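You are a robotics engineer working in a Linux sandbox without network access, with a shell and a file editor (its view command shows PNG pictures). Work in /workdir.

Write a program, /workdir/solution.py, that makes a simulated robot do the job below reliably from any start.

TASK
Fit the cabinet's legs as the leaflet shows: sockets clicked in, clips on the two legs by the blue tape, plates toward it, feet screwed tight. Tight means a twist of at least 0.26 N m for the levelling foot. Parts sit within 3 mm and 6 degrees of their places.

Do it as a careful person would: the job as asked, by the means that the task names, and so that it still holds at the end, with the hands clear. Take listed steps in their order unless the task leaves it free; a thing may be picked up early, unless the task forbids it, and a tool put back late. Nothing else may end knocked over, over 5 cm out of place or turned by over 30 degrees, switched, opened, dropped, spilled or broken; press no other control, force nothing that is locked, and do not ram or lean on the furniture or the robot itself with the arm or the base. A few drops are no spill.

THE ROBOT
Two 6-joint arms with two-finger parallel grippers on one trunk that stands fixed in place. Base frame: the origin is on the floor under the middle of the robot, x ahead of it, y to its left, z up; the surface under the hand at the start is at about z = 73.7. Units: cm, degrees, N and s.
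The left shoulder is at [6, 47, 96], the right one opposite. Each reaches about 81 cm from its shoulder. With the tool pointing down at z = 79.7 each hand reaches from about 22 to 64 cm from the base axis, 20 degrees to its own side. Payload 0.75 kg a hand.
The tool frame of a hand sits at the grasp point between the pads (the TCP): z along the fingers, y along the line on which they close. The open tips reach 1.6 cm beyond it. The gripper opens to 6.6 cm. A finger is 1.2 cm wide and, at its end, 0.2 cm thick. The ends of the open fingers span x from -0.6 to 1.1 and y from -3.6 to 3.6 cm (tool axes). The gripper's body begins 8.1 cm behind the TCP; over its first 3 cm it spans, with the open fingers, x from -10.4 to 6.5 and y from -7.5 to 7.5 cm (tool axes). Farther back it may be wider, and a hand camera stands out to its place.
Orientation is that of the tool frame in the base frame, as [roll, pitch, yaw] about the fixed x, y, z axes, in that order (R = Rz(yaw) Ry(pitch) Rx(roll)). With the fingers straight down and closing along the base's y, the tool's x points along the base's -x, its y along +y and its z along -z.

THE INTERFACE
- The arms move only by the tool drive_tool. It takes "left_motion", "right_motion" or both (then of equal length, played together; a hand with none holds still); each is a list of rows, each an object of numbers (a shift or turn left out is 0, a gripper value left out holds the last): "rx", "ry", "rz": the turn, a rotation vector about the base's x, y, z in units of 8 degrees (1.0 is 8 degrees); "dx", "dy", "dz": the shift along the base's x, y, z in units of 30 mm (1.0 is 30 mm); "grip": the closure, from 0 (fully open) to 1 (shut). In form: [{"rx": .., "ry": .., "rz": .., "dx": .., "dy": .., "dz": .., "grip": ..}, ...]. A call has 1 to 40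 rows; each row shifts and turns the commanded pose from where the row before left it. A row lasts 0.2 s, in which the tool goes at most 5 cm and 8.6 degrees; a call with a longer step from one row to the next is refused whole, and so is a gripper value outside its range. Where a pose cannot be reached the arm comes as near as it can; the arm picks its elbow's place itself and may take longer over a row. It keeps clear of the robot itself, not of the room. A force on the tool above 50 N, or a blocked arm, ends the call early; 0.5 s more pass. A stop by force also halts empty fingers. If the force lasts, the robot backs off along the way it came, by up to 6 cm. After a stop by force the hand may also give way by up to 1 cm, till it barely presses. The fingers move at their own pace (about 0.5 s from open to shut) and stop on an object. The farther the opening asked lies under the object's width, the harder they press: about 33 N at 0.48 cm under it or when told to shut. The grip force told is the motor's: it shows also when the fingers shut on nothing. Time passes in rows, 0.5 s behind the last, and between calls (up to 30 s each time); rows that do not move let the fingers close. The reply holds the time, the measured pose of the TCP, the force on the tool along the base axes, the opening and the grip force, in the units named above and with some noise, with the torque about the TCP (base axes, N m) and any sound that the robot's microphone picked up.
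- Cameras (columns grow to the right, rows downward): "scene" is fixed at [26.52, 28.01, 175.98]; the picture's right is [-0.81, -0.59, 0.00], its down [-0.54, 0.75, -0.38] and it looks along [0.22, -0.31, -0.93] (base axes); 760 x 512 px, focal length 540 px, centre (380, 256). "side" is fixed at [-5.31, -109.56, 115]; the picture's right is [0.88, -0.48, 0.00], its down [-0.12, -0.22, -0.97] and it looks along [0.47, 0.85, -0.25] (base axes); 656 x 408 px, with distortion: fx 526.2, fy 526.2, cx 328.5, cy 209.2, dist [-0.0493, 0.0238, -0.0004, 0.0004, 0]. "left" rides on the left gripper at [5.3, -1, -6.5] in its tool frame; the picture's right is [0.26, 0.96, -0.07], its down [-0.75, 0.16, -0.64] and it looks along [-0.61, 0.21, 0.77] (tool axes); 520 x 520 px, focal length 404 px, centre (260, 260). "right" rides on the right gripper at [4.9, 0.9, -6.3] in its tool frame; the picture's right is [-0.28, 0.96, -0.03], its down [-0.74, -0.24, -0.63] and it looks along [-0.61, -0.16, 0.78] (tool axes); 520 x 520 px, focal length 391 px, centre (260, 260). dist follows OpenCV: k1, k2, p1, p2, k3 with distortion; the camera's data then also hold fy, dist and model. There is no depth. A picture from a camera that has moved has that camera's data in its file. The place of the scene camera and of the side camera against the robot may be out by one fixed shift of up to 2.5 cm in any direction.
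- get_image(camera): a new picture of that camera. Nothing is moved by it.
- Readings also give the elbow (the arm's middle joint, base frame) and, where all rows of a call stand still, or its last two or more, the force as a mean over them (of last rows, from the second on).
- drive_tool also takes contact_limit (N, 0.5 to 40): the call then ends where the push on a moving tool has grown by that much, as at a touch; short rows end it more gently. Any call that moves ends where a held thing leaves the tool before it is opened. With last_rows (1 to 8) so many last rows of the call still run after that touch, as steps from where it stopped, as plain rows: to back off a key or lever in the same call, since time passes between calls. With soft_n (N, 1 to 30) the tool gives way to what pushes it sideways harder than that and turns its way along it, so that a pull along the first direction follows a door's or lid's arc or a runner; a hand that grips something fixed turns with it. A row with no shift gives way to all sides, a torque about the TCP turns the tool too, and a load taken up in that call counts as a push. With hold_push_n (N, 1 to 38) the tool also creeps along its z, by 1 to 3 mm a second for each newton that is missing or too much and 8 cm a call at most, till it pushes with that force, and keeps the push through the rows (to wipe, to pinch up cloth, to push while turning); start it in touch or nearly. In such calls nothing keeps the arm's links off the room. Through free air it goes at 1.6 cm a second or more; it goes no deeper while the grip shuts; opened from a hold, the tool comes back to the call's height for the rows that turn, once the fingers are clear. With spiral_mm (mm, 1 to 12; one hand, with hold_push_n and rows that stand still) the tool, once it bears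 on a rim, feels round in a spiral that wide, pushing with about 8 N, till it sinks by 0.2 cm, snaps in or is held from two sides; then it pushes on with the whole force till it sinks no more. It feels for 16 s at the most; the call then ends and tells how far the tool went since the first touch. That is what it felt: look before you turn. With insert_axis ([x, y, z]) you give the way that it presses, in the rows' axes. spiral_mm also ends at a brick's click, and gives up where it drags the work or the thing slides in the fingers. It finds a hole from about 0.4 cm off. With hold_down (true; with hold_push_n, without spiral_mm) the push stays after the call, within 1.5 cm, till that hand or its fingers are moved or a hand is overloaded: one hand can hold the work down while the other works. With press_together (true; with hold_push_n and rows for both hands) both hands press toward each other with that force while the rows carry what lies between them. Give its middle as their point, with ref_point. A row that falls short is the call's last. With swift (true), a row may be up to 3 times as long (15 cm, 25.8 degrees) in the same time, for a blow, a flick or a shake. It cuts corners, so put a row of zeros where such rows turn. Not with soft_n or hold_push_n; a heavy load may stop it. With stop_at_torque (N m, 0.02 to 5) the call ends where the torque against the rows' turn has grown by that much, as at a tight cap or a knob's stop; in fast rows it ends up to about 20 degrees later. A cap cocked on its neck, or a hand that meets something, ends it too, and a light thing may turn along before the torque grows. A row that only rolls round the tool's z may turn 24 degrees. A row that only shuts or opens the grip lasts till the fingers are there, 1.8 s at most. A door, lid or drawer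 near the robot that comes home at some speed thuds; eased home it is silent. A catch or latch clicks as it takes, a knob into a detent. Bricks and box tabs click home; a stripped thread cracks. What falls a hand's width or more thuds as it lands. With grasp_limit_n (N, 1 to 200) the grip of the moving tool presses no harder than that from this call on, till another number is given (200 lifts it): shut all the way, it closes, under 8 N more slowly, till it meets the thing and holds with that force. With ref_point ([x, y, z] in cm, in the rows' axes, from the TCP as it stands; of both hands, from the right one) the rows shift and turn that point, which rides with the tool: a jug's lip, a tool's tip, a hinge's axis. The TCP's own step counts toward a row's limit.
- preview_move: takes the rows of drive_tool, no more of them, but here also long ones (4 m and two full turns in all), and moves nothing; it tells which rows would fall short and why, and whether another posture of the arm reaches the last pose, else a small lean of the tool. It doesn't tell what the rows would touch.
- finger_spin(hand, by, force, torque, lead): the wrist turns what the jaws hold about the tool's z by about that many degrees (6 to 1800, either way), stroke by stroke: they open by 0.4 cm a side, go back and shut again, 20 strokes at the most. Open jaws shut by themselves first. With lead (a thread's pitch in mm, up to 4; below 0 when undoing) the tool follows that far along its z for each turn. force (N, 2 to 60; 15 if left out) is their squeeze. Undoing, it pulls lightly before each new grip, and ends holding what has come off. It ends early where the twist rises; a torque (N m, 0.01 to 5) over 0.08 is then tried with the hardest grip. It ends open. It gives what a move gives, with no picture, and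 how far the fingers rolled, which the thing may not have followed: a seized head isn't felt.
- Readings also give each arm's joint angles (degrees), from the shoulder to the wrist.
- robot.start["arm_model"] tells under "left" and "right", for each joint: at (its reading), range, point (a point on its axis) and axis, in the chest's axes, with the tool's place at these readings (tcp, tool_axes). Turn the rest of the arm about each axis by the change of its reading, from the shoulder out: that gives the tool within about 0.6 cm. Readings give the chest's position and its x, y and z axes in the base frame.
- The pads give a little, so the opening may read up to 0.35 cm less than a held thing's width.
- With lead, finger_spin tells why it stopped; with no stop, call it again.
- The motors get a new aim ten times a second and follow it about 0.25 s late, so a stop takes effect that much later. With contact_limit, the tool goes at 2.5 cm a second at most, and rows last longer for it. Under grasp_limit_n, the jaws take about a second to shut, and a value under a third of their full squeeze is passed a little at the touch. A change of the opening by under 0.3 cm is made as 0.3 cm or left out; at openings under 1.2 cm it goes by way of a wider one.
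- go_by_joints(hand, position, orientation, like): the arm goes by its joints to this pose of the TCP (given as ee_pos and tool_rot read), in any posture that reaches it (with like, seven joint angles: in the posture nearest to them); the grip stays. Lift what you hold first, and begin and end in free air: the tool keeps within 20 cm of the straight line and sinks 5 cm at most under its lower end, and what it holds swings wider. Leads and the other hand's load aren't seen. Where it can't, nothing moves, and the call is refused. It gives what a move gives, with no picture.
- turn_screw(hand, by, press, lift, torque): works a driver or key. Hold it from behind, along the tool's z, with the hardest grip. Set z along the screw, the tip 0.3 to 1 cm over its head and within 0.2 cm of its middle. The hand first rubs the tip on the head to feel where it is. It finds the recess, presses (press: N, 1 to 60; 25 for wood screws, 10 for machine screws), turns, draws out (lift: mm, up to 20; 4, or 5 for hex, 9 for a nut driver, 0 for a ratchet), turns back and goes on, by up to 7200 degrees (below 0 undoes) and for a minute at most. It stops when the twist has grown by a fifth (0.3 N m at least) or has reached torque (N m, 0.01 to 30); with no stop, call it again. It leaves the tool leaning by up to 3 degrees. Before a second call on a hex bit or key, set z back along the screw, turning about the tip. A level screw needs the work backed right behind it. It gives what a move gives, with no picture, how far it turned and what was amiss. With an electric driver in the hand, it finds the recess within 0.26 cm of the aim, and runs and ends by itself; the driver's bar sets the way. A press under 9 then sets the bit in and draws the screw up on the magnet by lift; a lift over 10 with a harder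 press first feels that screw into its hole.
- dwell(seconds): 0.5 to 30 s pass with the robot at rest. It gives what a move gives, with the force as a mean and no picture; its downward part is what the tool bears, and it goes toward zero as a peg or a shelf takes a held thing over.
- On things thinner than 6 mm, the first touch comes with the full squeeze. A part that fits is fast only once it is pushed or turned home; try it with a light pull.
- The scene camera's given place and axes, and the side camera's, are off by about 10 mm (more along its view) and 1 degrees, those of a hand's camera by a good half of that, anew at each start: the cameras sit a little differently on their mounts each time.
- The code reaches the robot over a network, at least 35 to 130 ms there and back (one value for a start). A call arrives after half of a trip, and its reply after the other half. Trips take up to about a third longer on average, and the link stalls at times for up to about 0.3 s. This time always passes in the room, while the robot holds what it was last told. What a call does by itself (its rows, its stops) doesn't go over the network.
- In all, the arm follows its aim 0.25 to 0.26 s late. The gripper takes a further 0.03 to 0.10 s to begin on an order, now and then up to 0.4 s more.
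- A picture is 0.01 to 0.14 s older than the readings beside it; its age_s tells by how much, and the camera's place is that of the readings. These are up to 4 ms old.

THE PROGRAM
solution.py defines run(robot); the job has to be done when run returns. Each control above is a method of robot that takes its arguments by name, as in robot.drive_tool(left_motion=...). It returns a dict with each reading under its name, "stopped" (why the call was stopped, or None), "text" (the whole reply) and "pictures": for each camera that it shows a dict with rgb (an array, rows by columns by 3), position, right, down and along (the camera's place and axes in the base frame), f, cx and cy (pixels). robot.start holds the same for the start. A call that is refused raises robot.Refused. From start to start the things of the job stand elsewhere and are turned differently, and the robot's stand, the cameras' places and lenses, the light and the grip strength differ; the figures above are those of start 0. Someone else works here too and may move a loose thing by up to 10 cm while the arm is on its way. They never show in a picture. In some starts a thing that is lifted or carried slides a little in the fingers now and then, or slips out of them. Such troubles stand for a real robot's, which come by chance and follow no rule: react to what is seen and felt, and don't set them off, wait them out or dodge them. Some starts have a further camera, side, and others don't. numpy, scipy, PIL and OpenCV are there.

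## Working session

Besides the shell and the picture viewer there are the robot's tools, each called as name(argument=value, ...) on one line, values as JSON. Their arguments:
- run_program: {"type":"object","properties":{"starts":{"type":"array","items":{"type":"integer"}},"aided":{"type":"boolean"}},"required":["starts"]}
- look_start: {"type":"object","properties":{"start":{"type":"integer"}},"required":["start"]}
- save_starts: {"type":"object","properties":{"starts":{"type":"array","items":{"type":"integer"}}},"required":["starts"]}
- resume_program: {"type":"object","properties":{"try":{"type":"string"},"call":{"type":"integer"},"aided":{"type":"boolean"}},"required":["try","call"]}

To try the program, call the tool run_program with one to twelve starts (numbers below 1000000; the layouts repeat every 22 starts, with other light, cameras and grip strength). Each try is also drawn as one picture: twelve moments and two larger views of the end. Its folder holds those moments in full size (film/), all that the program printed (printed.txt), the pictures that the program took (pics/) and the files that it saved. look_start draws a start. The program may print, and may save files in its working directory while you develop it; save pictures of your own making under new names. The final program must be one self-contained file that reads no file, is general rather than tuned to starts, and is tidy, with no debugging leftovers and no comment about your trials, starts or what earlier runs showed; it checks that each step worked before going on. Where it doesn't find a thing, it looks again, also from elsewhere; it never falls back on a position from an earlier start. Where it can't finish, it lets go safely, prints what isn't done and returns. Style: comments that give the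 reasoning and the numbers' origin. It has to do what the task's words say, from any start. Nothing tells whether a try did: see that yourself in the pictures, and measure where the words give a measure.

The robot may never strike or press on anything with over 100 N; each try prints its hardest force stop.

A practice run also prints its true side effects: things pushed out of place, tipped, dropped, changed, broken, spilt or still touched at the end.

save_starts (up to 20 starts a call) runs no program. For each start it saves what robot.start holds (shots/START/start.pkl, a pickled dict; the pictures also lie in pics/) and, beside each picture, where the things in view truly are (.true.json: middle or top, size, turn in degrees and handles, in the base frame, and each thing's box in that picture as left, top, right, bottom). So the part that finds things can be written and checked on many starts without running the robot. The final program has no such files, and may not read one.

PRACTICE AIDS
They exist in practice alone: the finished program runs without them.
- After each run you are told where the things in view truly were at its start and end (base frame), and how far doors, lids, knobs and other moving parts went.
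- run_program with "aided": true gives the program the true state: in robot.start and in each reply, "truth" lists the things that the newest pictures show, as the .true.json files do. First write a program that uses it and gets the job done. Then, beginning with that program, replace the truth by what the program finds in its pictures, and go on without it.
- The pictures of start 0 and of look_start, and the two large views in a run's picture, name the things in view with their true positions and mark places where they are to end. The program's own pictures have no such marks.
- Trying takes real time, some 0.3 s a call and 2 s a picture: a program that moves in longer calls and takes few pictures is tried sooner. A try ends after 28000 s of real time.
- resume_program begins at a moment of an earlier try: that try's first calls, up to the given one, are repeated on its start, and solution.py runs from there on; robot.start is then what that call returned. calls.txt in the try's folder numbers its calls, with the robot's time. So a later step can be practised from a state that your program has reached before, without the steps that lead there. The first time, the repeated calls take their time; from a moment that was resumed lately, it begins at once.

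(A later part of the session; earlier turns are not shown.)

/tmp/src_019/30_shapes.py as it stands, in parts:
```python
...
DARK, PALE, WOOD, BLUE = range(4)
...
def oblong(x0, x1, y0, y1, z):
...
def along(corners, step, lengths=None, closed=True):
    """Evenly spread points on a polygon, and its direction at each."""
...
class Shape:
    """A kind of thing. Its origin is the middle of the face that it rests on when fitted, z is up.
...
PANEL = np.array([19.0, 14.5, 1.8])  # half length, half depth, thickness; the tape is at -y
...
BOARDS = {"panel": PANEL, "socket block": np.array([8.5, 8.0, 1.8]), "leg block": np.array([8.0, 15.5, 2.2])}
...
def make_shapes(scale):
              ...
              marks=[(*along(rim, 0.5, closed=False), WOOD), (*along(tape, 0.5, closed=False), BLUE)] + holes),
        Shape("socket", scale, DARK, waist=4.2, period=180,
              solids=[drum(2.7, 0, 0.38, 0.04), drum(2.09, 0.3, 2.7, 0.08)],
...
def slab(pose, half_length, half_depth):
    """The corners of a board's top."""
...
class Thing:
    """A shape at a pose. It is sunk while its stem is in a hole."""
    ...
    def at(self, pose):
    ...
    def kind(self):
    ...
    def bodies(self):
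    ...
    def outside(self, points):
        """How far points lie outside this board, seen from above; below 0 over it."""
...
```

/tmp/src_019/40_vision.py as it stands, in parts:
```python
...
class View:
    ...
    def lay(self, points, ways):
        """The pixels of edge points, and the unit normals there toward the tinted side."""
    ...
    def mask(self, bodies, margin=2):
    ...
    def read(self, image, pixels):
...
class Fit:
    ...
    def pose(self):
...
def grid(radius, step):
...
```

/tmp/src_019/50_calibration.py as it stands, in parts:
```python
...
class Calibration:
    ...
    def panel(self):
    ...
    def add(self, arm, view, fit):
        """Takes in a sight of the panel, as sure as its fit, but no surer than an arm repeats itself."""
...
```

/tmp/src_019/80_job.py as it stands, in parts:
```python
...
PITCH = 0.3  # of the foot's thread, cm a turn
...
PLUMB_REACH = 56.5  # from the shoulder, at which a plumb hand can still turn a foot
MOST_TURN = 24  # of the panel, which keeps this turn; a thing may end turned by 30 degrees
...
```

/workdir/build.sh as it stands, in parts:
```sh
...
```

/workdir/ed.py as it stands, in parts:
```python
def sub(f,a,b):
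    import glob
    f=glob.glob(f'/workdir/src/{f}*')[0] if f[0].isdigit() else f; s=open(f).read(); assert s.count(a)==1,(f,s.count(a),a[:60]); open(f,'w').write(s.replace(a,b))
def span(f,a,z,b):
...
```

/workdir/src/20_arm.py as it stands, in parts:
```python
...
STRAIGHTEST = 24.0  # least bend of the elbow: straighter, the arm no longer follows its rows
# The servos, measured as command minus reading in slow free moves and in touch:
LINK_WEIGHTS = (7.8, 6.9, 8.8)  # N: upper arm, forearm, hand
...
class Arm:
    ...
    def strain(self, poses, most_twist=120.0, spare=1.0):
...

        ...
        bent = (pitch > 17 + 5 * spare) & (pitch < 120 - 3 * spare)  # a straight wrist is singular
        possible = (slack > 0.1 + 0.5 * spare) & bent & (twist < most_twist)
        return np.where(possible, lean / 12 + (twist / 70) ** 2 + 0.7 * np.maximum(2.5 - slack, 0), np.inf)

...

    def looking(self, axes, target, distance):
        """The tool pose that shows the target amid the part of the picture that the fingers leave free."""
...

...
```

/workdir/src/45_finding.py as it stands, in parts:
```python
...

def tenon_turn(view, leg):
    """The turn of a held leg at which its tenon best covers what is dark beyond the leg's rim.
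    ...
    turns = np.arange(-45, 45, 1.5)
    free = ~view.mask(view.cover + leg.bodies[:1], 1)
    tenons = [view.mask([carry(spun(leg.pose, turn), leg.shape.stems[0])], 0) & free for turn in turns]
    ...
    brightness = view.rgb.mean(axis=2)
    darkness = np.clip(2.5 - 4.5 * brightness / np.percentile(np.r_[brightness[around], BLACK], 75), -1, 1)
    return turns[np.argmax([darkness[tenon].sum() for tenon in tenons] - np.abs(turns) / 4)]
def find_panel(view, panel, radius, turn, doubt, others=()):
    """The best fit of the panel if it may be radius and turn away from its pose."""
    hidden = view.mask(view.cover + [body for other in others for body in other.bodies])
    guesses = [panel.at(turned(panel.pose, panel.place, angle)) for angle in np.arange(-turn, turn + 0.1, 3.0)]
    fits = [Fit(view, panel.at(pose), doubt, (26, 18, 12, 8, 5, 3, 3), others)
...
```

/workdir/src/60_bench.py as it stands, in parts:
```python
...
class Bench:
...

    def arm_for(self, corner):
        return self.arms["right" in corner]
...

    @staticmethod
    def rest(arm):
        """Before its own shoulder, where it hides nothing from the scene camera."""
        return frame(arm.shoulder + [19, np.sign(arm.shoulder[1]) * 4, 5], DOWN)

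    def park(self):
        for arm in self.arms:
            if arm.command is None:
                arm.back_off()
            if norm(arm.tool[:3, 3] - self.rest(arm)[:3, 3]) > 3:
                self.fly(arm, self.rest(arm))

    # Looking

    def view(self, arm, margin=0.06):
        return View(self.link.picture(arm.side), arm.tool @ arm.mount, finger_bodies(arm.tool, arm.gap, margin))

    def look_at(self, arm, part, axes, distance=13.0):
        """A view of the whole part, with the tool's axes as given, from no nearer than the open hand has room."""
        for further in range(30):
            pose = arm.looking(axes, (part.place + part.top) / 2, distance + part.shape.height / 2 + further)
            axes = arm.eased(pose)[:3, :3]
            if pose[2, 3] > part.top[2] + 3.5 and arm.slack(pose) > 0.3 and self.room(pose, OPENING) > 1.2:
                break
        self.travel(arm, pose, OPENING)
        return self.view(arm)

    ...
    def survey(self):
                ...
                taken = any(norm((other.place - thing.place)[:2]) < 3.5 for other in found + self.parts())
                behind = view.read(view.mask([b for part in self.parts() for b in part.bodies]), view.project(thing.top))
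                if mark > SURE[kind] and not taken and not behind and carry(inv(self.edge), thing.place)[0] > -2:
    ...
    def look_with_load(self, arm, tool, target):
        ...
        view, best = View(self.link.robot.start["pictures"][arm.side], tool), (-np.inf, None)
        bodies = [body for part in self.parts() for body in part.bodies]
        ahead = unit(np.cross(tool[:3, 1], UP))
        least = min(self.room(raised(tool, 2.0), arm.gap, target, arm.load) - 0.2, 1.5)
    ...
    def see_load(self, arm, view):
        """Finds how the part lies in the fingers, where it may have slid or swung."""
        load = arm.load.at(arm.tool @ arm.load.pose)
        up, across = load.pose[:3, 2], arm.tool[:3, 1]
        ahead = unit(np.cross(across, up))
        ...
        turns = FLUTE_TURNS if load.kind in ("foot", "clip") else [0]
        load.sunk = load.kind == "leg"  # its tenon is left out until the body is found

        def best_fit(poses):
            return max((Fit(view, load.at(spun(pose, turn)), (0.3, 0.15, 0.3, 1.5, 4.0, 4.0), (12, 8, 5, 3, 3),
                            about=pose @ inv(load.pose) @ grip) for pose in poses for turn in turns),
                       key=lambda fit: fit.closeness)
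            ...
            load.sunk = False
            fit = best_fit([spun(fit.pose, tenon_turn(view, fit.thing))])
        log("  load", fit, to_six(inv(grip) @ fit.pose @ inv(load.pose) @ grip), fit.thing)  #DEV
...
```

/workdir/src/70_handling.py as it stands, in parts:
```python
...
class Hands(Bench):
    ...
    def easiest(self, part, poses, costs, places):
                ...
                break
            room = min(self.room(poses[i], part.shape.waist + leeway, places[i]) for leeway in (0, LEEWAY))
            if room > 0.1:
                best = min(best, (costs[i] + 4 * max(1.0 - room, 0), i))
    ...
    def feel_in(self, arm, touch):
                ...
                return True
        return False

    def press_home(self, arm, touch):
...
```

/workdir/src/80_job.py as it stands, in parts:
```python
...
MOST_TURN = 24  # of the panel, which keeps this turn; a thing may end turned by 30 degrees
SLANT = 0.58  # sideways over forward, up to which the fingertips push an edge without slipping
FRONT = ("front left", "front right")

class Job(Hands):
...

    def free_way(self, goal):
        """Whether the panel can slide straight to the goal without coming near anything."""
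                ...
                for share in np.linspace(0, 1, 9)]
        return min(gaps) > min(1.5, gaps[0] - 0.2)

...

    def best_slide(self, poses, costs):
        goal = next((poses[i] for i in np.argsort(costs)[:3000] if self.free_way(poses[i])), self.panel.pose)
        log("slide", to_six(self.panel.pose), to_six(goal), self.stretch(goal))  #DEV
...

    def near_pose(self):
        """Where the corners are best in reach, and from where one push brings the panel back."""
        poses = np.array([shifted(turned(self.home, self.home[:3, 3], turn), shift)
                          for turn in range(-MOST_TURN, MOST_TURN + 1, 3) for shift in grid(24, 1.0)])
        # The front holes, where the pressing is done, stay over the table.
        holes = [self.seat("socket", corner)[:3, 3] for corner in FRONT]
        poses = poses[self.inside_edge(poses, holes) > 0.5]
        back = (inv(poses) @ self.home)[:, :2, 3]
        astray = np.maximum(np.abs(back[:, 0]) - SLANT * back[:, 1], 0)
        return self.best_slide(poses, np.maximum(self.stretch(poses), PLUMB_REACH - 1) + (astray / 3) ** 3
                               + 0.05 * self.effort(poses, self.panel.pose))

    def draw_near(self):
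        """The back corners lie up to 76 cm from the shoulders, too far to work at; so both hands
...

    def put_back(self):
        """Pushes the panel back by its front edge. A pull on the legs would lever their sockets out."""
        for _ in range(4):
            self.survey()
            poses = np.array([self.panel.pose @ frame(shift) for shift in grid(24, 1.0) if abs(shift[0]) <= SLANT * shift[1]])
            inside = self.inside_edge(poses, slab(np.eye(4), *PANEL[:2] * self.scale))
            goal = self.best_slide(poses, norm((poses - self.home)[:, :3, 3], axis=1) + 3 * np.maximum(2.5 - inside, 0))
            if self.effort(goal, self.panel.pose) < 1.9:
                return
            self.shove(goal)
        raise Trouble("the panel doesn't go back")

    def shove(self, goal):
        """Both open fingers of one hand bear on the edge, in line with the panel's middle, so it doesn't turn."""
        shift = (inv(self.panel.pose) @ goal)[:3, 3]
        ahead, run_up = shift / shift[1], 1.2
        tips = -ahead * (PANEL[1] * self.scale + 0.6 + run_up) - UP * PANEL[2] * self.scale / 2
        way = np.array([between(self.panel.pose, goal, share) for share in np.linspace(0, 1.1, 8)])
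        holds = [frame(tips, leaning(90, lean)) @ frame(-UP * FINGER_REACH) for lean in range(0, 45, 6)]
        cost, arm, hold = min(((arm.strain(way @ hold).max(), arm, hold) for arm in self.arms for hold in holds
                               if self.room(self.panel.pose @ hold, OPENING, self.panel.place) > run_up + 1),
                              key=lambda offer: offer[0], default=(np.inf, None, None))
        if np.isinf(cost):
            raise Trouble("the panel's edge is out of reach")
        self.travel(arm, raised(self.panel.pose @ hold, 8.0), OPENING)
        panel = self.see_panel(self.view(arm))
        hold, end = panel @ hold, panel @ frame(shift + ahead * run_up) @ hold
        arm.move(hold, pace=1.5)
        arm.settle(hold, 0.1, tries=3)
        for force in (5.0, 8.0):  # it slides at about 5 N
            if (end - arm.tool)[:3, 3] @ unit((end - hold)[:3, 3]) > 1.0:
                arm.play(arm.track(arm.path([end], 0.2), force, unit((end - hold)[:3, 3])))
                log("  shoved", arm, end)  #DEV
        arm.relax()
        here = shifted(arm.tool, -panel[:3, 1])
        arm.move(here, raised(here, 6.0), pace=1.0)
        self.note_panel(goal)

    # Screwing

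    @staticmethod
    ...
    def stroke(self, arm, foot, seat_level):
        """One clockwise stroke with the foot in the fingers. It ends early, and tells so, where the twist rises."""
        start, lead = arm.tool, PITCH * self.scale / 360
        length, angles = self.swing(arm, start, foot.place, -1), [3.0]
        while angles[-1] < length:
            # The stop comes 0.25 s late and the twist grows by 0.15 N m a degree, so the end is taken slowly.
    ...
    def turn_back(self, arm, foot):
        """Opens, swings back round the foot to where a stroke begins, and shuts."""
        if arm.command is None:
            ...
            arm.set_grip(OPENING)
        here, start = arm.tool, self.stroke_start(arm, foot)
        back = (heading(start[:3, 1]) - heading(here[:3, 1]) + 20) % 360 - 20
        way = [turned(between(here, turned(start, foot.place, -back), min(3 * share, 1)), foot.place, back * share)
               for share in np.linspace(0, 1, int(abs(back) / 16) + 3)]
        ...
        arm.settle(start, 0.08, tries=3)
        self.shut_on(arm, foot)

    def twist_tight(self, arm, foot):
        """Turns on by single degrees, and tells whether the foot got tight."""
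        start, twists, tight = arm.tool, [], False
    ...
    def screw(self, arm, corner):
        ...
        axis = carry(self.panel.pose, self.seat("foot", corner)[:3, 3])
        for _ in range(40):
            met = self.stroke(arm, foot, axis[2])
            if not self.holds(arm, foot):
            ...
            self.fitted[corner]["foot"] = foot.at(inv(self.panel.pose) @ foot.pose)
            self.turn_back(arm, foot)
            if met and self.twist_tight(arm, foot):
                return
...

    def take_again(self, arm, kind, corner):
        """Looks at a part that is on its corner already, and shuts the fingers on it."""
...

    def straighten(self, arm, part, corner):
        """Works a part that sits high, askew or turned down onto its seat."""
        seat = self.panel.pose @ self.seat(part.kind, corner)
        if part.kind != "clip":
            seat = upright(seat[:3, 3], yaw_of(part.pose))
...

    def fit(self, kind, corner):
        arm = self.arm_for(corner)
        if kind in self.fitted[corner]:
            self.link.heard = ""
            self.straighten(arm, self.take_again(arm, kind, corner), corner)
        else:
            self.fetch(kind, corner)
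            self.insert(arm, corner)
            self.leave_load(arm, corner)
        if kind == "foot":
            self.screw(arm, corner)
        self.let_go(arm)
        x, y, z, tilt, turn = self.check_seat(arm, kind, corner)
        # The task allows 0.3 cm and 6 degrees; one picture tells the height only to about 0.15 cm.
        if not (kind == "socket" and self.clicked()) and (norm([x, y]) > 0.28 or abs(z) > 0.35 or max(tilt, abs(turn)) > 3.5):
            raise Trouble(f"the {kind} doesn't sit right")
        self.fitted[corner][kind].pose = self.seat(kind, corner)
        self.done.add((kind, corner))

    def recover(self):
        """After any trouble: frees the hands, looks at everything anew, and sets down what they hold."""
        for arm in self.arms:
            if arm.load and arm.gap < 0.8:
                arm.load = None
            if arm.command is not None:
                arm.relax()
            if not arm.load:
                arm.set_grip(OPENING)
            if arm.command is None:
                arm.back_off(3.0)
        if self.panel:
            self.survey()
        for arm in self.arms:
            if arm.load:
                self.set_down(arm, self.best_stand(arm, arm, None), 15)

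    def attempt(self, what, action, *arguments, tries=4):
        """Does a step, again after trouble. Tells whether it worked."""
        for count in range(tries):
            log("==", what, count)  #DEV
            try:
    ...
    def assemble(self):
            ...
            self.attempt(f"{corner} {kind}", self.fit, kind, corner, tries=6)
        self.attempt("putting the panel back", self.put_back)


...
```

```bash
cd /workdir && python3 - <<'E'
from ed import *
sub('30','''        Shape("socket", scale''','''        Shape("print", scale, DARK, solids=[oblong(-5.8, 5.8, -9.6, -7.0, 0), oblong(-1.2, 1.2, -12.3, -9.6, 0)]),
        Shape("socket", scale''')
sub('45','def tenon_turn(view, leg):','def tenon_turn(view, leg, others):')
sub('45','free = ~view.mask(view.cover + leg.bodies[:1], 1)','free = ~view.mask(view.cover + leg.bodies[:1] + bodies_of(others), 1)')
sub('45','''    hidden = view.mask(view.cover + [body for other in others for body in other.bodies])
    guesses''','''    hidden = view.mask(view.cover + bodies_of(others))
    guesses''')
sub('45','[body for other in others for body in other.bodies]','bodies_of(others)')
sub('40','[body for other in others for body in other.bodies]','bodies_of(others)')
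s=open('src/30_shapes.py').read().rstrip()+'''


def bodies_of(things):
    return [body for thing in things for body in thing.bodies]


'''
open('src/30_shapes.py','w').write(s)
sub('60','[b for part in self.parts() for b in part.bodies]','bodies_of(self.parts())')
sub('60','''        bodies = [body for part in self.parts() for body in part.bodies]
''','''        bodies = bodies_of(self.clutter())
''')
sub('60','''    def arm_for(''','''    def clutter(self):
        """What spoils the outline of a dark load by lying behind it."""
        return self.parts() + [Thing(self.shapes["print"], self.panel.pose)]

    def arm_for(''')
sub('60','''                            about=pose @ inv(load.pose) @ grip) for''','''                            others, pose @ inv(load.pose) @ grip) for''')
sub('60','''        load.sunk = load.kind == "leg" ''','''        others = self.clutter() if load.shape.tint == DARK else []
        load.sunk = load.kind == "leg" ''')
sub('60','tenon_turn(view, fit.thing)','tenon_turn(view, fit.thing, others)')
sub('60','''        load = arm.load.at(arm.tool @ arm.load.pose)
        up,''','''        load = arm.load.at(arm.tool @ arm.load.pose)
        up,''')

# --- job
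sub('80','''SLANT = 0.58  # sideways over forward, up to which the fingertips push an edge without slipping
''','')
span('80','    def near_pose(','    def draw_near(','''    def near_pose(self):
        """Where the corners are best in reach; if it can be, straight before where the panel lay."""
        poses = np.array([shifted(turned(self.home, self.home[:3, 3], turn), shift)
                          for turn in range(-MOST_TURN, MOST_TURN + 1, 3) for shift in grid(24, 1.0)])
        # The front holes, where the pressing is done, stay over the table.
        holes = [self.seat("socket", corner)[:3, 3] for corner in FRONT]
        poses = poses[self.inside_edge(poses, holes) > 0.5]
        aside = np.abs((inv(poses) @ self.home)[:, 0, 3]) > NEAR_HOME - 1
        return self.best_slide(poses, np.maximum(self.stretch(poses), PLUMB_REACH - 1) + 1.0 * aside
                               + 0.05 * self.effort(poses, self.panel.pose))

''')
sub('80','''FRONT = (''','''NEAR_HOME = 4.0  # how near the panel is put back to where it lay; a thing may end 5 cm out of place
FRONT = (''')
span('80','    def put_back(','    # Screwing','''    def put_back(self):
        """Pushes the panel back by its edges. A pull on the legs would lever their sockets out."""
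        self.survey()
        for azimuth in (90, 0, 180, 90):
            poses = np.array([self.panel.pose @ frame(toward(azimuth) * length) for length in np.arange(0, 24, 0.5)])
            inside = self.inside_edge(poses, slab(np.eye(4), *PANEL[:2] * self.scale))
            costs = norm((poses - self.home)[:, :3, 3], axis=1) + 3 * np.maximum(2.5 - inside, 0)
            length = self.effort(self.best_slide(poses, costs), self.panel.pose)
            if costs[0] > NEAR_HOME and length > 1.9:
                self.shove(azimuth, length)
                self.survey()

    def shove(self, azimuth, length):
        """Pushes squarely on the middle of an edge. With both open fingers bearing, the panel doesn't turn."""
        ahead, size = toward(azimuth), PANEL * self.scale
        edge = -ahead * (np.abs(ahead) @ size + 0.6) - UP * size[2] / 2

        def way(panel, first_lean, last_lean):
            return np.array([panel @ frame(edge + ahead * go, leaning(azimuth, lean)) @ frame(-UP * FINGER_REACH)
                             for go, lean in np.linspace((-0.8, first_lean), (length, last_lean), 6)])

        offers = [(np.inf, None, None)]
        for arm, leans in itertools.product(self.arms, itertools.product(range(-20, 41, 5), repeat=2)):
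            poses = way(self.panel.pose, *leans)
            touching = [poses[0], shifted(poses[-1], -length * self.panel.pose[:3, :3] @ ahead)]
            cost = arm.strain(poses).max() + abs(leans[1] - leans[0]) / 20
            if np.isfinite(cost) and min(self.room(pose, OPENING, self.panel.place - 5 * UP) for pose in touching) > 1:
                offers.append((cost, arm, leans))
        cost, arm, leans = min(offers, key=lambda offer: offer[0])
        if np.isinf(cost):
            raise Trouble("the panel's edge is out of reach")
        log("  shove", azimuth, length, arm.side, leans)  #DEV
        self.travel(arm, raised(way(self.panel.pose, *leans)[0], 8.0), OPENING)
        poses = way(self.see_panel(self.view(arm)), *leans)
        arm.move(poses[0], pace=1.5)
        arm.settle(poses[0], 0.1, tries=3)
        # It slides at about 5 N. Faster than 0.5 cm a second it chatters, which turns the clips.
        arm.play(arm.track(arm.path(poses[1:], 0.1), 3.0, self.panel.pose[:3, :3] @ ahead))
        log("  shoved", arm, poses[-1])  #DEV
        arm.relax()
        here = shifted(arm.tool, -self.panel.pose[:3, :3] @ ahead)
        arm.move(here, raised(here, 3.0), pace=1.0)
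        self.note_panel(self.panel.pose @ frame(ahead * length))

''')
span('80','    @staticmethod\n    def swing(','        start, lead = arm.tool','''    @staticmethod
    def swing(arm, pose, axis, sense):
        """How far the hand can carry on round a plumb axis from this pose. The wrist's stop is at 175 degrees."""
        angles = np.arange(0, 330, 4.0)
        twist = arm.wound(pose, axis) + sense * angles
        possible = np.isfinite(arm.strain(np.array([turned(pose, axis, sense * a) for a in angles]), 180))
        return angles[max(np.argmin(possible & (sense * twist < 160)) - 1, 0)]

    def best_stroke(self, arm, foot):
        """The grasp from which the longest stroke begins, and its length.

        Out of plumb reach, a leaning hand circles the foot."""
        best = None, 20
        for lean in (0, 10, 15, 20, 25, 30, 35):
            middle = raised(grasps(foot, frame(axes=leaning(arm.outward(foot.place), lean))), -0.3)
            half = min(self.swing(arm, middle, foot.place, sense) for sense in (1, -1))
            half = half if lean == 0 else min(half, 60)
            if 2 * half > best[1] + 8:
                best = turned(middle, foot.place, half), 2 * half
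        if best[0] is None:
            raise Trouble("the foot is out of reach")
        return best

    def stroke(self, arm, foot, length, seat_level):
        """One clockwise stroke with the foot in the fingers. It ends early, and tells so, where the twist rises."""
''')
sub('80','''        start, lead = arm.tool, PITCH * self.scale / 360
        length, angles = self.swing(arm, start, foot.place, -1), [3.0]
''','''        start, lead, angles = arm.tool, PITCH * self.scale / 360, [3.0]
''')
sub('80','''to where a stroke begins, and shuts."""''','''to where a stroke begins, shuts, and tells its length."""''')
sub('80','''        here, start = arm.tool, self.stroke_start(arm, foot)
        back = (heading(start[:3, 1]) - heading(here[:3, 1]) + 20) % 360 - 20
''','''        here, (start, length) = arm.tool, self.best_stroke(arm, foot)
        back = arm.wound(start, foot.place) - arm.wound(here, foot.place)
''')
sub('80','''        self.shut_on(arm, foot)

''','''        self.shut_on(arm, foot)
        return length

''')
sub('80','''        for _ in range(40):
            met = self.stroke(arm, foot, axis[2])''','''        length = self.swing(arm, arm.tool, foot.place, -1)
        for _ in range(40):
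            met = self.stroke(arm, foot, length, axis[2])''')
sub('80','            self.turn_back(arm, foot)\n','            length = self.turn_back(arm, foot)\n')
sub('20','''    def looking(''','''    def wound(self, pose, axis):
        """How far the hand is turned about a plumb axis, from facing outward."""
        return wrap(heading(pose[:3, 1]) - 90 - self.outward(axis))

    def looking(''')
sub('20','''        possible = (slack > 0.1 + 0.5 * spare) & bent & (twist < most_twist)
''','''        nearest = (poses[..., 0, :] @ HAND_CORNERS).min(axis=-1)
        possible = (slack > 0.1 + 0.5 * spare) & bent & (twist < most_twist) & (nearest > STAND_EDGE + spare)
''')
sub('20','''# The servos, measured''','''STAND_EDGE = 16.3  # the x behind which, by preview_move, a hand at table height would meet the robot's stand
HAND_CORNERS = np.array([[6.5, 0, -8.1, 1], [4, 7.5, -8.1, 1], [4, -7.5, -8.1, 1], [-10.4, 0, -8.1, 1]]).T
# The servos, measured''')
span('80','    def take_again(','    def straighten(','''    def sits(self, arm, kind, corner, axes=None):
        """Looks whether a part sits as it should; by default from where it can be taken hold of again."""
        axes = self.second_grasp(arm, kind, corner)[:3, :3] if axes is None else axes
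        x, y, z, tilt, turn = self.check_seat(arm, kind, corner, axes)
        # The task allows 0.3 cm and 6 degrees; one picture tells the height only to about 0.15 cm.
        return norm([x, y]) < 0.28 and abs(z) < 0.35 and tilt < 3.5 and abs(turn) < 3.0

    def second_grasp(self, arm, kind, corner):
        part = self.stack(corner)[kind]
        cost, grasp = self.best_grasp(arm, part, part.at(self.panel.pose @ self.seat(kind, corner)))
        if np.isinf(cost):
            raise Trouble(f"the {kind} is out of reach")
        return grasp

''')
span('80','    def straighten(','''        if part.kind != "clip":''','''    def straighten(self, arm, kind, corner):
        """Works a part that sits high, askew or turned down onto its seat."""
        part, grasp = self.stack(corner)[kind], self.second_grasp(arm, kind, corner)
        self.travel(arm, raised(grasp, 6.0), OPENING)
        self.take_hold(arm, part, grasp)
        arm.relax()
        seat = self.panel.pose @ self.seat(kind, corner)
''')
span('80','    def fit(','    def attempt(','''    def fit(self, kind, corner):
        arm = self.arm_for(corner)
        right = kind in self.fitted[corner] and self.sits(arm, kind, corner)
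        # Whether a socket has clicked and a foot is tight doesn't show.
        if (kind, corner) not in self.done and kind in ("socket", "foot") or not right:
            self.done.discard((kind, corner))
            self.link.heard = ""
            if kind in self.fitted[corner]:
                self.straighten(arm, kind, corner)
            else:
                self.fetch(kind, corner)
                self.insert(arm, corner)
                self.leave_load(arm, corner)
            if kind == "foot":
                self.screw(arm, corner)
            self.let_go(arm)
            if kind == "foot" or kind == "socket" and self.clicked():
                self.done.add((kind, corner))
            if not self.sits(arm, kind, corner, arm.tool[:3, :3]) and not (kind == "socket" and self.clicked()):
                self.done.discard((kind, corner))
                raise Trouble(f"the {kind} doesn't sit right")
        self.fitted[corner][kind].pose = self.seat(kind, corner)
        self.done.add((kind, corner))

    def recover(self):
        """After any trouble: frees the hands, looks at everything anew, and sets down what they hold."""
        for arm in self.arms:
            if arm.load and arm.gap < 0.8:
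                arm.load = None
            if arm.command is not None:
                arm.relax()
            if not arm.load:
                arm.set_grip(OPENING)
            arm.back_off()
        if self.panel:
            self.survey()
        for arm in self.arms:
            if arm.load:
                self.set_down(arm, self.stands(arm.load.kind, arm))

''')
sub('80','''        self.attempt("putting the panel back", self.put_back)
''','''        self.attempt("putting the panel back", self.put_back, tries=2)
        for corner in FRONT:  # the clips are loose on their legs, and may have turned since
            if ("clip", corner) in self.done:
                self.attempt(f"{corner} clip", self.fit, "clip", corner)
''')
E
cat > /tmp/m.py <<'E'
import sys; sys.path.insert(0,'/workdir')
from t13 import *
for s in range(22):
    t0=time.time(); j=layout(s); H=j.home; g=j.near_pose(); j.loose=[]; j.note_panel(g)
    for k,c in PLAN: j.fitted[c][k]=Thing(j.shapes[k],j.seat(k,c))
    j.survey=lambda:0; O=[]
    class Done(Exception): pass
    def lg(*a):
        if a[0]=='  shove': O.append('%d:%.0f%s%s'%(a[1],a[2],a[3][0],a[4])); raise Done
    dev.log=lg; sh=j.shove
    def shove(a,l):
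        try: sh(a,l)
        except Done: j.note_panel(j.panel.pose@frame(toward(a)*l))
    j.shove=shove
    try: j.put_back()
    except Trouble as e: O.append(str(e))
    for c in FRONT:
        try: O.append('clip lean %.0f'%(180-tilt_of(j.second_grasp(j.arm_for(c),'clip',c))))
        except Trouble as e: O.append(str(e))
    print('%2d'%s,'%.1f'%j.stretch(g),to_six(inv(H)@j.panel.pose)[[0,1,5]].round(),*O,'%.0fs'%(time.time()-t0))
E
./build.sh dev && timeout 550 python3 /tmp/m.py; python3 t14.py leg | grep 019
```

```text
 0 55.5 [  3.  -1. -24.] 90:14l(0, 0) clip lean 0 clip lean 0 1s
 1 57.9 [-2. -1. 24.] 90:13l(0, 5) clip lean 0 clip lean 0 1s
 2 57.7 [ 2.  1. 24.] 90:11r(0, 0) clip lean 0 clip lean 0 1s
 3 58.6 [  6.  -2. -21.] 90:9l(0, 0) the panel's edge is out of reach clip lean 0 clip lean 0 1s
 4 55.6 [1. 0. 3.] 90:14l(0, 0) clip lean 0 clip lean 0 1s
 5 57.8 [-3. -1.  6.] 90:2l(0, 0) 180:10r(10, 10) 90:7l(0, 0) clip lean 0 clip lean 40 1s
 6 56.1 [ 6. -0. -3.] 90:9l(0, 0) the panel's edge is out of reach clip lean 0 clip lean 0 1s
 7 57.0 [-2.  0.  3.] 90:16l(5, 5) clip lean 0 clip lean 0 1s
 8 60.4 [ 6. -0. -3.] 90:13r(15, 15) the panel's edge is out of reach clip lean 0 clip lean 0 1s
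 9 55.4 [ 3. -0. -3.] 90:8l(0, 0) clip lean 0 clip lean 0 1s
10 55.8 [-1. -0.  9.] 90:10l(0, 0) clip lean 0 clip lean 0 1s
11 57.0 [-4. -1.  9.] 180:10r(0, 0) 90:8l(0, 0) clip lean 0 clip lean 0 1s
12 55.8 [ 3. -1. -9.] 90:11l(0, 0) clip lean 0 clip lean 0 1s
13 56.6 [ 2. -3. -0.] 90:5l(-5, -5) the panel's edge is out of reach clip lean 0 clip lean 0 1s
14 59.8 [  4.   6. -15.] 90:10l(0, 0) the panel's edge is out of reach clip lean 0 clip lean 0 1s
15 55.0 [ 0. -0. 15.] 90:11l(0, 0) 180:6r(10, 10) clip lean 0 clip lean 0 1s
16 58.2 [ -3.   1. -24.] 90:2l(0, 0) 180:6r(0, 0) 90:7l(0, 0) clip lean 0 clip lean 0 1s
17 55.4 [-1.  0.  0.] 90:10r(0, 0) clip lean 0 clip lean 0 1s
18 56.8 [1. 0. 3.] 90:13l(0, 0) clip lean 0 clip lean 0 1s
19 56.4 [-2. -0.  6.] 90:2l(-5, -5) 180:10r(0, 0) 90:12l(0, 0) clip lean 0 clip lean 36 1s
20 60.5 [-0.  0. 24.] 90:13r(0, 0) 180:12r(5, 10) clip lean 0 clip lean 0 2s
21 55.8 [-3. -1.  6.] 90:6r(0, 0) clip lean 0 clip lean 0 1s
019_start22 43:-0/-0 46:1/1 49:2/-39 51:0/0 54:8/7 56:0/0
019_start23 43:-0/0 49:0/0 52:-0/0 54:-0/-0 57:17/28 59:1/1
019_start25 43:1/0 46:0/0 49:-0/-1 51:0/0 54:1/1 56:-0/-0
019_start27 43:-0/-1 46:-0/-0 49:4/-5 51:-1/-0 54:-1/-1 56:-1/-1
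019_start36 46:0/0 49:-1/-1 52:0/0 54:-0/-1 57:5/3 59:1/0
019_start42 43:-0/-0 46:0/0 49:8/25 51:0/-0 54:-1/-0 56:-1/-0 57:-3/-3 58:3/3 60:2/2 62:-0/-5
```

```bash
cd /workdir && python3 - <<'E'
from ed import *
sub('45','np.clip(2.5 - 4.5 * brightness /','np.clip(4.5 - 6 * brightness /')
sub('70','''            room = min(self.room(poses[i], part.shape.waist + leeway, places[i]) for leeway in (0, LEEWAY))
''','''            room = self.room(poses[i], part.shape.waist + LEEWAY, places[i])
''')
sub('80','''        cost, grasp = self.best_grasp(arm, part, part.at(self.panel.pose @ self.seat(kind, corner)))
''','''        # Under a foot, which is wider, the fingers have to come in aslant.
        least = 32 if kind != "foot" and "foot" in self.fitted[corner] else 0
        later = np.repeat(np.where(LEANS < least, np.inf, 0), len(AZIMUTHS))
        cost, grasp = self.best_grasp(arm, part, part.at(self.panel.pose @ self.seat(kind, corner)), later)
''')
E
python3 t14.py leg | grep '01[89]'; cat >> /tmp/m.py <<'E'
    if any('edge' in o for o in O):
        R=inv(j.panel.pose); print('     near',to_six(inv(g)@H)[[0,1]].round(1),'in',j.inside_edge(j.panel.pose[None],slab(np.eye(4),*PANEL[:2]*j.scale)),{n:round(j.panel.outside(along(slab(b.pose,*BOARDS[n][:2]*j.scale),.5)[0]).min(),1) for n,b in j.blocks.items()},j.panel.place)
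E
python3 /tmp/m.py | grep -B1 'near\|clip is' 
```

```text
018_start15 43:-0/-1 46:0/1 49:-1/-1 51:-0/-0 54:-0/-0 56:-1/-2
018_start20 44:0/0 47:0/0 50:-1/-1 52:-0/-0 55:-1/-1 57:1/1
018_start8 43:0/0 46:-0/-0 49:-3/-2 51:1/1 54:-0/-0 56:-0/-0
019_start22 43:-0/-0 46:1/1 49:2/2 51:0/0 54:8/8 56:0/0
019_start23 43:-0/0 49:0/0 52:-0/-0 54:-0/-0 57:1/28 59:1/1
019_start25 43:1/0 46:0/0 49:-0/-1 51:0/0 54:1/1 56:-0/-0
019_start27 43:-0/-0 46:-0/-0 49:4/-5 51:-1/-0 54:-1/-1 56:-1/-1
019_start36 46:0/0 49:-1/-1 52:0/0 54:-0/-1 57:3/3 59:1/0
019_start42 43:-0/0 46:0/0 49:2/4 51:0/-0 54:-1/-0 56:-1/-0 57:-3/-3 58:3/3 60:2/2 62:-0/-5
 3 58.6 [  6.  -2. -21.] 90:9l(0, 0) the panel's edge is out of reach clip lean 32 clip lean 32 1s
     near [-6.3  8.7] in [2.94] {'socket block': np.float64(13.1), 'leg block': np.float64(2.2)} [52.43  5.02 76.53]
--
 6 56.1 [ 6. -0. -3.] 90:9l(0, 0) the panel's edge is out of reach clip lean 32 clip lean 32 1s
     near [-6.3  8.8] in [4.38] {'socket block': np.float64(13.5), 'leg block': np.float64(2.2)} [50.69  0.29 75.67]
--
 8 60.4 [ 6. -0. -3.] 90:13r(15, 15) the panel's edge is out of reach clip lean 32 clip lean 32 1s
     near [-5.8 13.1] in [8.43] {'socket block': np.float64(11.9), 'leg block': np.float64(6.1)} [60.3  -0.27 76.18]
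--
13 56.6 [ 2. -3. -0.] 90:5l(-5, -5) the panel's edge is out of reach clip lean 32 clip lean 32 1s
     near [-2.4  7.9] in [-0.61] {'socket block': np.float64(4.4), 'leg block': np.float64(1.5)} [44.89  4.74 75.36]
14 59.8 [  4.   6. -15.] 90:10l(0, 0) the panel's edge is out of reach clip lean 32 clip lean 32 1s
     near [-2.4  3.4] in [2.72] {'socket block': np.float64(13.2), 'leg block': np.float64(2.5)} [54.84  6.32 75.57]
```

```bash
cd /workdir && cat > /tmp/m2.py <<'E'
import sys; sys.path.insert(0,'/workdir')
from t13 import *
for s in range(22):
    j=layout(s); H=j.home
    poses=np.array([shifted(turned(H,H[:3,3],t),sh) for t in range(-24,25,3) for sh in grid(24,1.)])
    poses=poses[j.inside_edge(poses,[j.seat('socket',c)[:3,3] for c in FRONT])>.5]; back=(inv(poses)@H)[:,:2,3]
    base=np.maximum(j.stretch(poses),55.5)+.05*j.effort(poses,H); o=[]
    rims=np.vstack([along(slab(b.pose,*BOARDS[n][:2]*j.scale),.5)[0] for n,b in j.blocks.items()])
    for A in (99,4,2):
        c=np.where(abs(back[:,0])<=A,base,np.inf)
        for i in np.argsort(c)[:4000]:
            end=poses[i]@frame([0,back[i,1],0])
            if j.free_way(poses[i]) and (A==99 or min(j.panel.at(between(poses[i],end,k)).outside(rims).min() for k in (.3,.6,1))>.8): o.append('%.1f in %.1f'%(j.stretch(poses[i]),j.inside_edge(end[None],slab(np.eye(4),*PANEL[:2]*j.scale))[0])); break
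    print('%2d'%s,' | '.join(o))
E
python3 /tmp/m2.py
```

```text
 0 55.5 in 9.6 | 55.5 in 9.6 | 56.0 in 9.5
 1 57.3 in 7.8 | 57.3 in 7.8 | 58.5 in 7.7
 2 57.6 in 6.7 | 57.6 in 6.7 | 61.1 in 6.4
 3 58.6 in 2.7 | 60.0 in 2.7 | 61.6 in 8.4
 4 55.6 in 9.2 | 55.6 in 9.2 | 55.6 in 9.2
 5 57.8 in 2.1 | 59.8 in 2.1 | 61.0 in 8.1
 6 56.1 in 4.2 | 57.4 in 2.2 | 57.9 in 0.6
 7 56.5 in 11.6 | 56.5 in 11.6 | 57.6 in 11.6
 8 60.4 in 8.5 | 61.3 in 7.5 | 62.5 in 7.7
 9 55.4 in 2.5 | 55.4 in 2.5 | 55.7 in 3.0
10 55.8 in 4.9 | 55.8 in 4.9 | 55.8 in 4.9
11 57.0 in 3.7 | 60.5 in 3.0 | 62.3 in 1.4
12 54.9 in 8.2 | 55.4 in 8.3 | 56.5 in 3.8
13 56.6 in 2.3 | 56.6 in 2.3 | 57.1 in 1.2
14 59.8 in -2.1 | 59.8 in -2.1 | 59.8 in -3.4
15 55.0 in 6.1 | 56.8 in 3.0 | 59.0 in 5.2
16 57.9 in 6.4 | 58.3 in 5.3 | 58.3 in 5.3
17 55.4 in 4.4 | 55.4 in 4.4 | 55.4 in 4.4
18 56.8 in 7.9 | 56.8 in 7.9 | 56.8 in 7.9
19 56.4 in 8.5 | 59.7 in 7.7 | 61.0 in 6.9
20 60.5 in 7.1 | 67.7 in 8.5 | 68.9 in 8.8
21 55.2 in 2.8 | 55.8 in 1.8 | 56.3 in 1.1
```

```bash
cd /workdir && python3 - <<'E'
from ed import *
sub('80','+ 1.0 * aside','+ 1.8 * aside')
sub('80','3 * np.maximum(2.5 - inside, 0)','2 * np.maximum(0.5 - inside, 0)')
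sub('80','def free_way(self, goal):','def free_way(self, goal, margin=1.5):')
sub('80','min(1.5, gaps[0] - 0.2)','min(margin, gaps[0] - 0.2)')
sub('80','def best_slide(self, poses, costs):','def best_slide(self, poses, costs, margin):')
sub('80','if self.free_way(poses[i]))','if self.free_way(poses[i], margin))')
sub('80','''+ 0.05 * self.effort(poses, self.panel.pose))''','''+ 0.05 * self.effort(poses, self.panel.pose), 1.5)''')
sub('80','self.best_slide(poses, costs), self','self.best_slide(poses, costs, 0.6), self')
sub('80','[:, 0, 3]) > NEAR_HOME - 1','[:, 0, 3]) > NEAR_HOME - 0.3')
sub('80','NEAR_HOME = 4.0','NEAR_HOME = 4.3')
E
./build.sh dev; python3 /tmp/m.py | cut -c1-110
cat > /tmp/m3.py <<'E'
import sys; sys.path.insert(0,'/workdir')
from t13 import *
# plans all hand-overs without moving
for s in map(int,sys.argv[1:]):
    t0=time.time(); j=layout(s); O=[]
    def pick(arm,part,goal=None,later=0.):
        c,g=j.best_grasp(arm,part,goal,later)
        if np.isinf(c): raise Trouble('no grasp '+part.kind)
        j.loose.remove(part); arm.load=Thing(part.shape,inv(g)@part.pose,False); O.append('%s%s%.0f/%.0f'%(part.kind[0],arm.side[0].upper(),180-tilt_of(g),c))
    def set_down(arm,stands):
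        c,tool=j.best_stand(arm,arm.load,stands)
        if np.isinf(c): raise Trouble('no stand')
        h=tool@arm.load.pose; p=j.standing(arm.load.kind,h[:3,3],yaw_of(h)); j.loose.append(p); arm.load=None; O.append('>'); return p
    j.pick=pick; j.set_down=set_down
    for n,(k,c) in enumerate(PLAN):
        if n==2: j.note_panel(j.near_pose())
        try: j.fetch(k,c)
        except Trouble as e: O.append('!!'+str(e))
        j.fitted[c][k]=Thing(j.shapes[k],j.seat(k,c)); j.arms[0].load=j.arms[1].load=None
    print(s,' '.join(O).replace(' > ','>'),'%.0fs'%(time.time()-t0),flush=True)
E
nproc; (python3 /tmp/m3.py 0 1 2 3 4 5 6 & python3 /tmp/m3.py 7 8 9 10 11 12 13 & python3 /tmp/m3.py 14 15 16 17 18 19 20 21; wait) | sort -n
```

```text
 0 55.5 [  3.  -1. -24.] 90:14l(0, 0) clip lean 32 clip lean 32 1s
 1 57.3 [-3. -1. 24.] 90:13l(0, 0) clip lean 32 clip lean 32 1s
 2 57.6 [ 3.  1. 24.] 90:12r(0, 0) clip lean 32 clip lean 32 1s
 3 60.0 [  4.  -1. -24.] 90:9l(0, 0) clip lean 32 clip lean 32 1s
 4 55.6 [1. 0. 3.] 90:14l(0, 0) clip lean 32 clip lean 32 1s
 5 57.8 [ 0. -4.  6.] 90:5l(0, 0) 180:6r(10, 10) clip lean 32 clip lean 32 1s
 6 57.4 [ 3. -1. -9.] 90:7l(0, 0) clip lean 32 clip lean 32 1s
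 7 56.5 [-3. -0.  3.] 90:16l(0, 0) clip lean 32 clip lean 32 1s
 8 61.3 [ 3. -0. -6.] 90:13l(10, 10) clip lean 32 clip lean 32 1s
 9 55.4 [ 3. -0. -3.] 90:8l(0, 0) clip lean 32 clip lean 32 1s
10 55.8 [-1. -0.  9.] 90:10l(0, 0) clip lean 32 clip lean 32 1s
11 57.0 [ 6. -0.  9.] 90:6l(0, 0) the panel's edge is out of reach clip lean 32 clip lean 32 2s
     near [-5.5  7.6] in [2.63] {'socket block': np.float64(11.2), 'leg block': np.float64(0.6)} [49.28  2.05 
12 55.4 [3. 0. 0.] 90:13l(-5, -5) clip lean 32 clip lean 32 1s
13 56.6 [ 2.  0. -0.] 90:8l(-5, -5) clip lean 32 clip lean 32 1s
14 59.8 [ 4.  2. -9.] 90:7l(0, 0) the panel's edge is out of reach clip lean 32 clip lean 32 1s
     near [-3.2  4.3] in [0.41] {'socket block': np.float64(14.5), 'leg block': np.float64(2.0)} [51.26  7.09 
15 56.8 [4. 1. 6.] 90:8l(0, 0) clip lean 32 clip lean 32 1s
16 57.9 [  3.  -1. -18.] 90:11l(0, 0) clip lean 32 clip lean 32 1s
17 55.4 [-1.  0.  0.] 90:10r(0, 0) clip lean 32 clip lean 32 1s
18 56.8 [1. 0. 3.] 90:13l(0, 0) clip lean 32 clip lean 32 1s
19 56.4 [0. 0. 6.] 90:6l(-5, -5) 180:8r(0, 0) 90:8l(0, 0) clip lean 32 clip lean 32 1s
20 60.5 [-0.  0. 24.] 90:13r(0, 0) 180:12r(5, 10) clip lean 32 clip lean 32 2s
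21 55.8 [-3.  0.  3.] 90:7r(0, 0) clip lean 32 clip lean 32 1s
2
0 sL0/0 sL28/8>sR8/2 sL4/1 sL16/3>sR0/0 lR8/2 lR8/2 lR0/2>lL4/2 lR0/2>lL4/2 cL0/0 cL0/2>cR0/1 fR0/0 fR0/0 fR0/1>fL0/0 fR0/1>fL0/0 5s
1 sL8/2 sL20/4>sR0/0 sL0/1 sL12/3>sR0/0 lR4/1 lR4/2 lR12/5>lL8/2 lR0/2>lL8/2 cL0/0 cL0/2>cR0/2 fR0/0 fR0/0 fR8/3>fL4/1 fR0/1>fL0/0 5s
2 sL0/0 sL12/3>sR0/0 sL4/1 sL12/3>sR0/0 lR4/1 lR4/2 lR0/3>lL8/3 lR0/3>lL8/2 cL0/1 cL0/2>cR0/1 fR0/0 fR0/0 fR0/2>fL8/2 fR0/1>fL0/0 7s
3 sL0/0 sL8/7>sR20/4 sL0/0 sL0/4>sR12/3 lR12/3 lR4/1 lR20/4>lL4/1 lR16/4>lL4/1 cL0/0 cL0/7>cR12/5 fR12/3 fR0/0 fR28/6>fL4/1 fR20/4>fL0/0 6s
4 sL0/0 sL24/5>sR0/0 sL0/0 sL20/4>sR0/0 lR8/2 lR8/2 lR16/5>lL8/2 lR0/2>lL8/2 cL0/1 cL0/2>cR0/1 fR0/0 fR0/0 fR8/2>fL0/1 fR0/0>fL0/0 6s
5 sL0/0 sL0/6>sR24/5 sL0/0 sL0/1>sR4/1 lR8/2 lR8/2 lR16/4>lL4/1 lR4/2>lL4/1 cL0/0 cL0/4>cR8/4 fR8/2 fR0/0 fR12/3>fL4/1 fR12/3>fL0/0 7s
6 sL0/0 sL24/6>sR4/1 sL0/1 sL16/4>sR4/1 lR4/2 lR4/2 lR12/4>lL4/2 lR0/2>lL8/2 cL0/0 cL0/4>cR0/2 fR8/2 fR0/0 fR0/2>fL4/1 fR0/1>fL0/0 5s
7 sL0/0 sL36/7>sR0/1 sL0/0 sL8/2>sR0/0 lR12/3 lR12/3 lR12/4>lL8/2 lR0/2>lL8/2 cL0/1 cL0/2>cR0/1 fR4/1 fR0/0 fR0/2>fL4/1 fR0/1>fL0/0 6s
8 sL0/0 sL24/10>sR24/5 sL8/2 sL4/5>sR12/3 lR16/3 lR4/1 lR28/9>lL8/3 lR4/3>lL8/2 cL0/0 cL0/3>cR0/1 fR16/4 fR0/0 fR20/7>fL12/3 fR0/1>fL0/0 6s
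9 sL0/0 sL12/3>sR0/0 sL0/0 sL8/2>sR0/0 lR8/2 lR8/2 lR28/7>lL8/2 lR4/3>lL8/2 cL0/1 cL0/1>cR0/1 fR0/0 fR0/0 fR16/3>fL0/0 fR0/0>fL0/0 6s
10 sL0/0 sL28/7>sR0/0 sL8/2 sL28/5>sR0/0 lR4/2 lR4/2 lR4/2>lL8/2 lR0/2>lL8/2 cL0/0 cL0/2>cR0/1 fR0/0 fR0/0 fR0/1>fL4/1 fR0/0>fL0/0 6s
11 sL0/0 sL0/2>sR4/2 sL0/0 sL0/1>sR0/1 lR12/3 lR12/3 lR24/6>lL8/2 lR0/3>lL8/2 cL0/0 cL0/3>cR0/1 fR4/2 fR0/0 fR16/4>fL4/1 fR0/1>fL0/0 6s
12 sL0/0 sL8/4>sR4/2 sL0/0 sL0/1>sR0/0 lR8/2 lR8/3 lR12/5>lL4/2 lR0/2>lL4/2 cL0/1 cL0/1>cR0/1 fR0/0 fR0/0 fR12/2>fL0/0 fR0/0>fL0/0 6s
13 sL0/0 sL4/1>sR0/0 sL0/0 sL0/0>sR0/0 lR8/2 lR8/2 lR12/5>lL8/2 lR0/2>lL8/2 cL0/1 cL0/2>cR0/1 fR4/1 fR0/0 fR4/1>fL0/0 fR0/0>fL0/0 6s
14 sL0/0 sL16/7>sR12/3 sL0/1 sL12/5>sR12/3 lR12/3 lR8/2 lR24/8>lL8/2 lR12/4>lL8/2 cL0/0 cL0/6>cR12/4 fR12/3 fR0/0 fR16/5>fL8/2 fR16/4>fL0/0 7s
15 sL0/0 sL28/8>sR12/3 sL4/1 sL24/4>sR0/0 lR4/1 lR4/1 lR28/7>lL4/2 lR4/3>lL8/2 cL0/0 cL0/5>cR0/3 fR4/1 fR0/0 fR20/4>fL4/1 fR4/1>fL0/0 6s
16 sL0/0 sL0/5>sR16/4 sL0/0 sL0/2>sR4/1 lR12/3 lR8/3 lR20/6>lL12/3 lR0/3>lL12/3 cL0/1 cL0/2>cR0/1 fR8/2 fR0/0 fR12/3>fL0/0 fR0/1>fL0/0 5s
17 sL4/1 sL28/6>sR0/0 sL12/3 sL36/7>sR0/0 lR8/2 lR8/3 lR0/3>lL8/2 lR0/3>lL8/2 cL0/1 cL0/3>cR0/1 fR0/0 fR0/0 fR0/0>fL0/0 fR0/0>fL0/0 6s
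18 sL0/0 sL20/5>sR0/1 sL0/0 sL16/4>sR0/0 lR8/2 lR8/2 lR20/7>lL4/3 lR4/4>lL4/3 cL0/0 cL0/2>cR0/1 fR4/1 fR0/0 fR12/3>fL4/1 fR0/1>fL0/0 6s
19 sL0/0 sL0/5>sR20/5 sL0/0 sL0/0>sR0/0 lR8/2 lR8/3 lR24/6>lL4/2 lR0/2>lL4/2 cL0/1 cL0/2>cR0/1 fR4/1 fR0/0 fR20/3>fL0/0 fR0/0>fL0/0 6s
20 sL0/0 sL28/10>sR24/5 sL12/3 sL16/3>sR0/0 lR8/2 lR8/2 lR16/7>lL12/3 lR0/2>lL8/2 cL0/1 cL0/2>cR0/2 fR0/0 fR0/0 fR12/5>fL12/3 fR0/1>fL0/0 7s
21 sL8/2 sL32/6>sR0/0 sL12/3 sL36/7>sR0/0 lR8/2 lR8/2 lR0/3>lL8/3 lR0/3>lL8/3 cL0/1 cL0/1>cR0/1 fR0/0 fR0/0 fR0/1>fL0/1 fR0/1>fL0/0 4s
```

```bash
cd /workdir && python3 - <<'E'
from ed import *
sub('80','for azimuth in (90, 0, 180, 90):','for azimuth in (0, 180, 90) * 2:  # a block may be in the way of one push until another is made')
sub('80','''            if costs[0] > NEAR_HOME and length > 1.9:
                self.shove(azimuth, length)
                self.survey()
''','''            if length > (1.9 if azimuth == 90 else NEAR_HOME) and self.shove(azimuth, length):
                self.survey()
        if norm(self.panel.place - self.home[:3, 3]) > 5:
            raise Trouble("the panel doesn't go all the way back")
''')
sub('80','NEAR_HOME - 0.3','NEAR_HOME')
sub('80','NEAR_HOME = 4.3','NEAR_HOME = 3.9')
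sub('80','''            raise Trouble("the panel's edge is out of reach")
''','''            return False
''')
sub('80','''        self.note_panel(self.panel.pose @ frame(ahead * length))
''','''        self.note_panel(self.panel.pose @ frame(ahead * length))
        return True
''')
sub('80','''Pushes squarely on the middle of an edge. With both open fingers bearing, the panel doesn't turn."""''','''Pushes on the middle of an edge, if a hand gets there. With both open fingers bearing, it goes straight."""''')
E
./build.sh dev; python3 /tmp/m.py | cut -c1-90 | sed 's/clip lean 32//g' | paste - -
```

```text
 0 55.5 [  3.  -1. -24.] 90:14l(0, 0)   1s	 1 57.3 [-3. -1. 24.] 90:13l(0, 0)   1s
 2 57.6 [ 3.  1. 24.] 90:12r(0, 0)   1s	 3 60.0 [ -5.   2. -24.] 180:9r(10, 10) 90:9l(0, 0) the panel doesn't go all the way back 
 4 55.6 [1. 0. 3.] 90:14l(0, 0)   1s	 5 57.8 [-4. -1.  6.] 180:10r(10, 10) 90:8l(0, 0)   1s
 6 57.4 [-2.  0. -9.] 180:6r(10, 10) 90:7l(0, 0)   1s	 7 56.5 [-3. -0.  3.] 90:16l(0, 0)   1s
 8 61.3 [-3.  0. -6.] 180:6r(10, 10) 90:13l(0, 0)   1s	 9 55.4 [ 3. -0. -3.] 90:8l(0, 0)   1s
10 55.8 [-1. -0.  9.] 90:10l(0, 0)   1s	11 57.0 [-2. -1.  9.] 180:8r(0, 0) 90:8l(0, 0)   1s
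12 55.4 [-1.  0.  0.] 180:4r(10, 10) 90:13l(-5, -5)   1s	13 56.6 [ 2.  0. -0.] 90:8l(-5, -5)   1s
14 59.8 [-0.  0. -9.] 180:7r(10, 10) 90:4l(0, 0) 0:4l(10, 10)   1s	15 56.8 [-3. -0.  6.] 180:6r(10, 10) 90:8l(0, 0)   1s
16 57.9 [  3.  -1. -18.] 90:11l(0, 0)   1s	17 55.4 [4. 0. 0.] 0:4l(10, 10) 90:10r(0, 0)   1s
18 56.8 [1. 0. 3.] 90:13l(0, 0)   1s	19 56.4 [-2. -0.  6.] 180:10r(0, 0) 90:14l(-5, -5)   1s
20 60.5 [  1. -14.  24.] 180:16r(10, 10) the panel doesn't go all the way back clip lean 3	21 55.8 [-3.  0.  3.] 90:7r(0, 0)   1s
```

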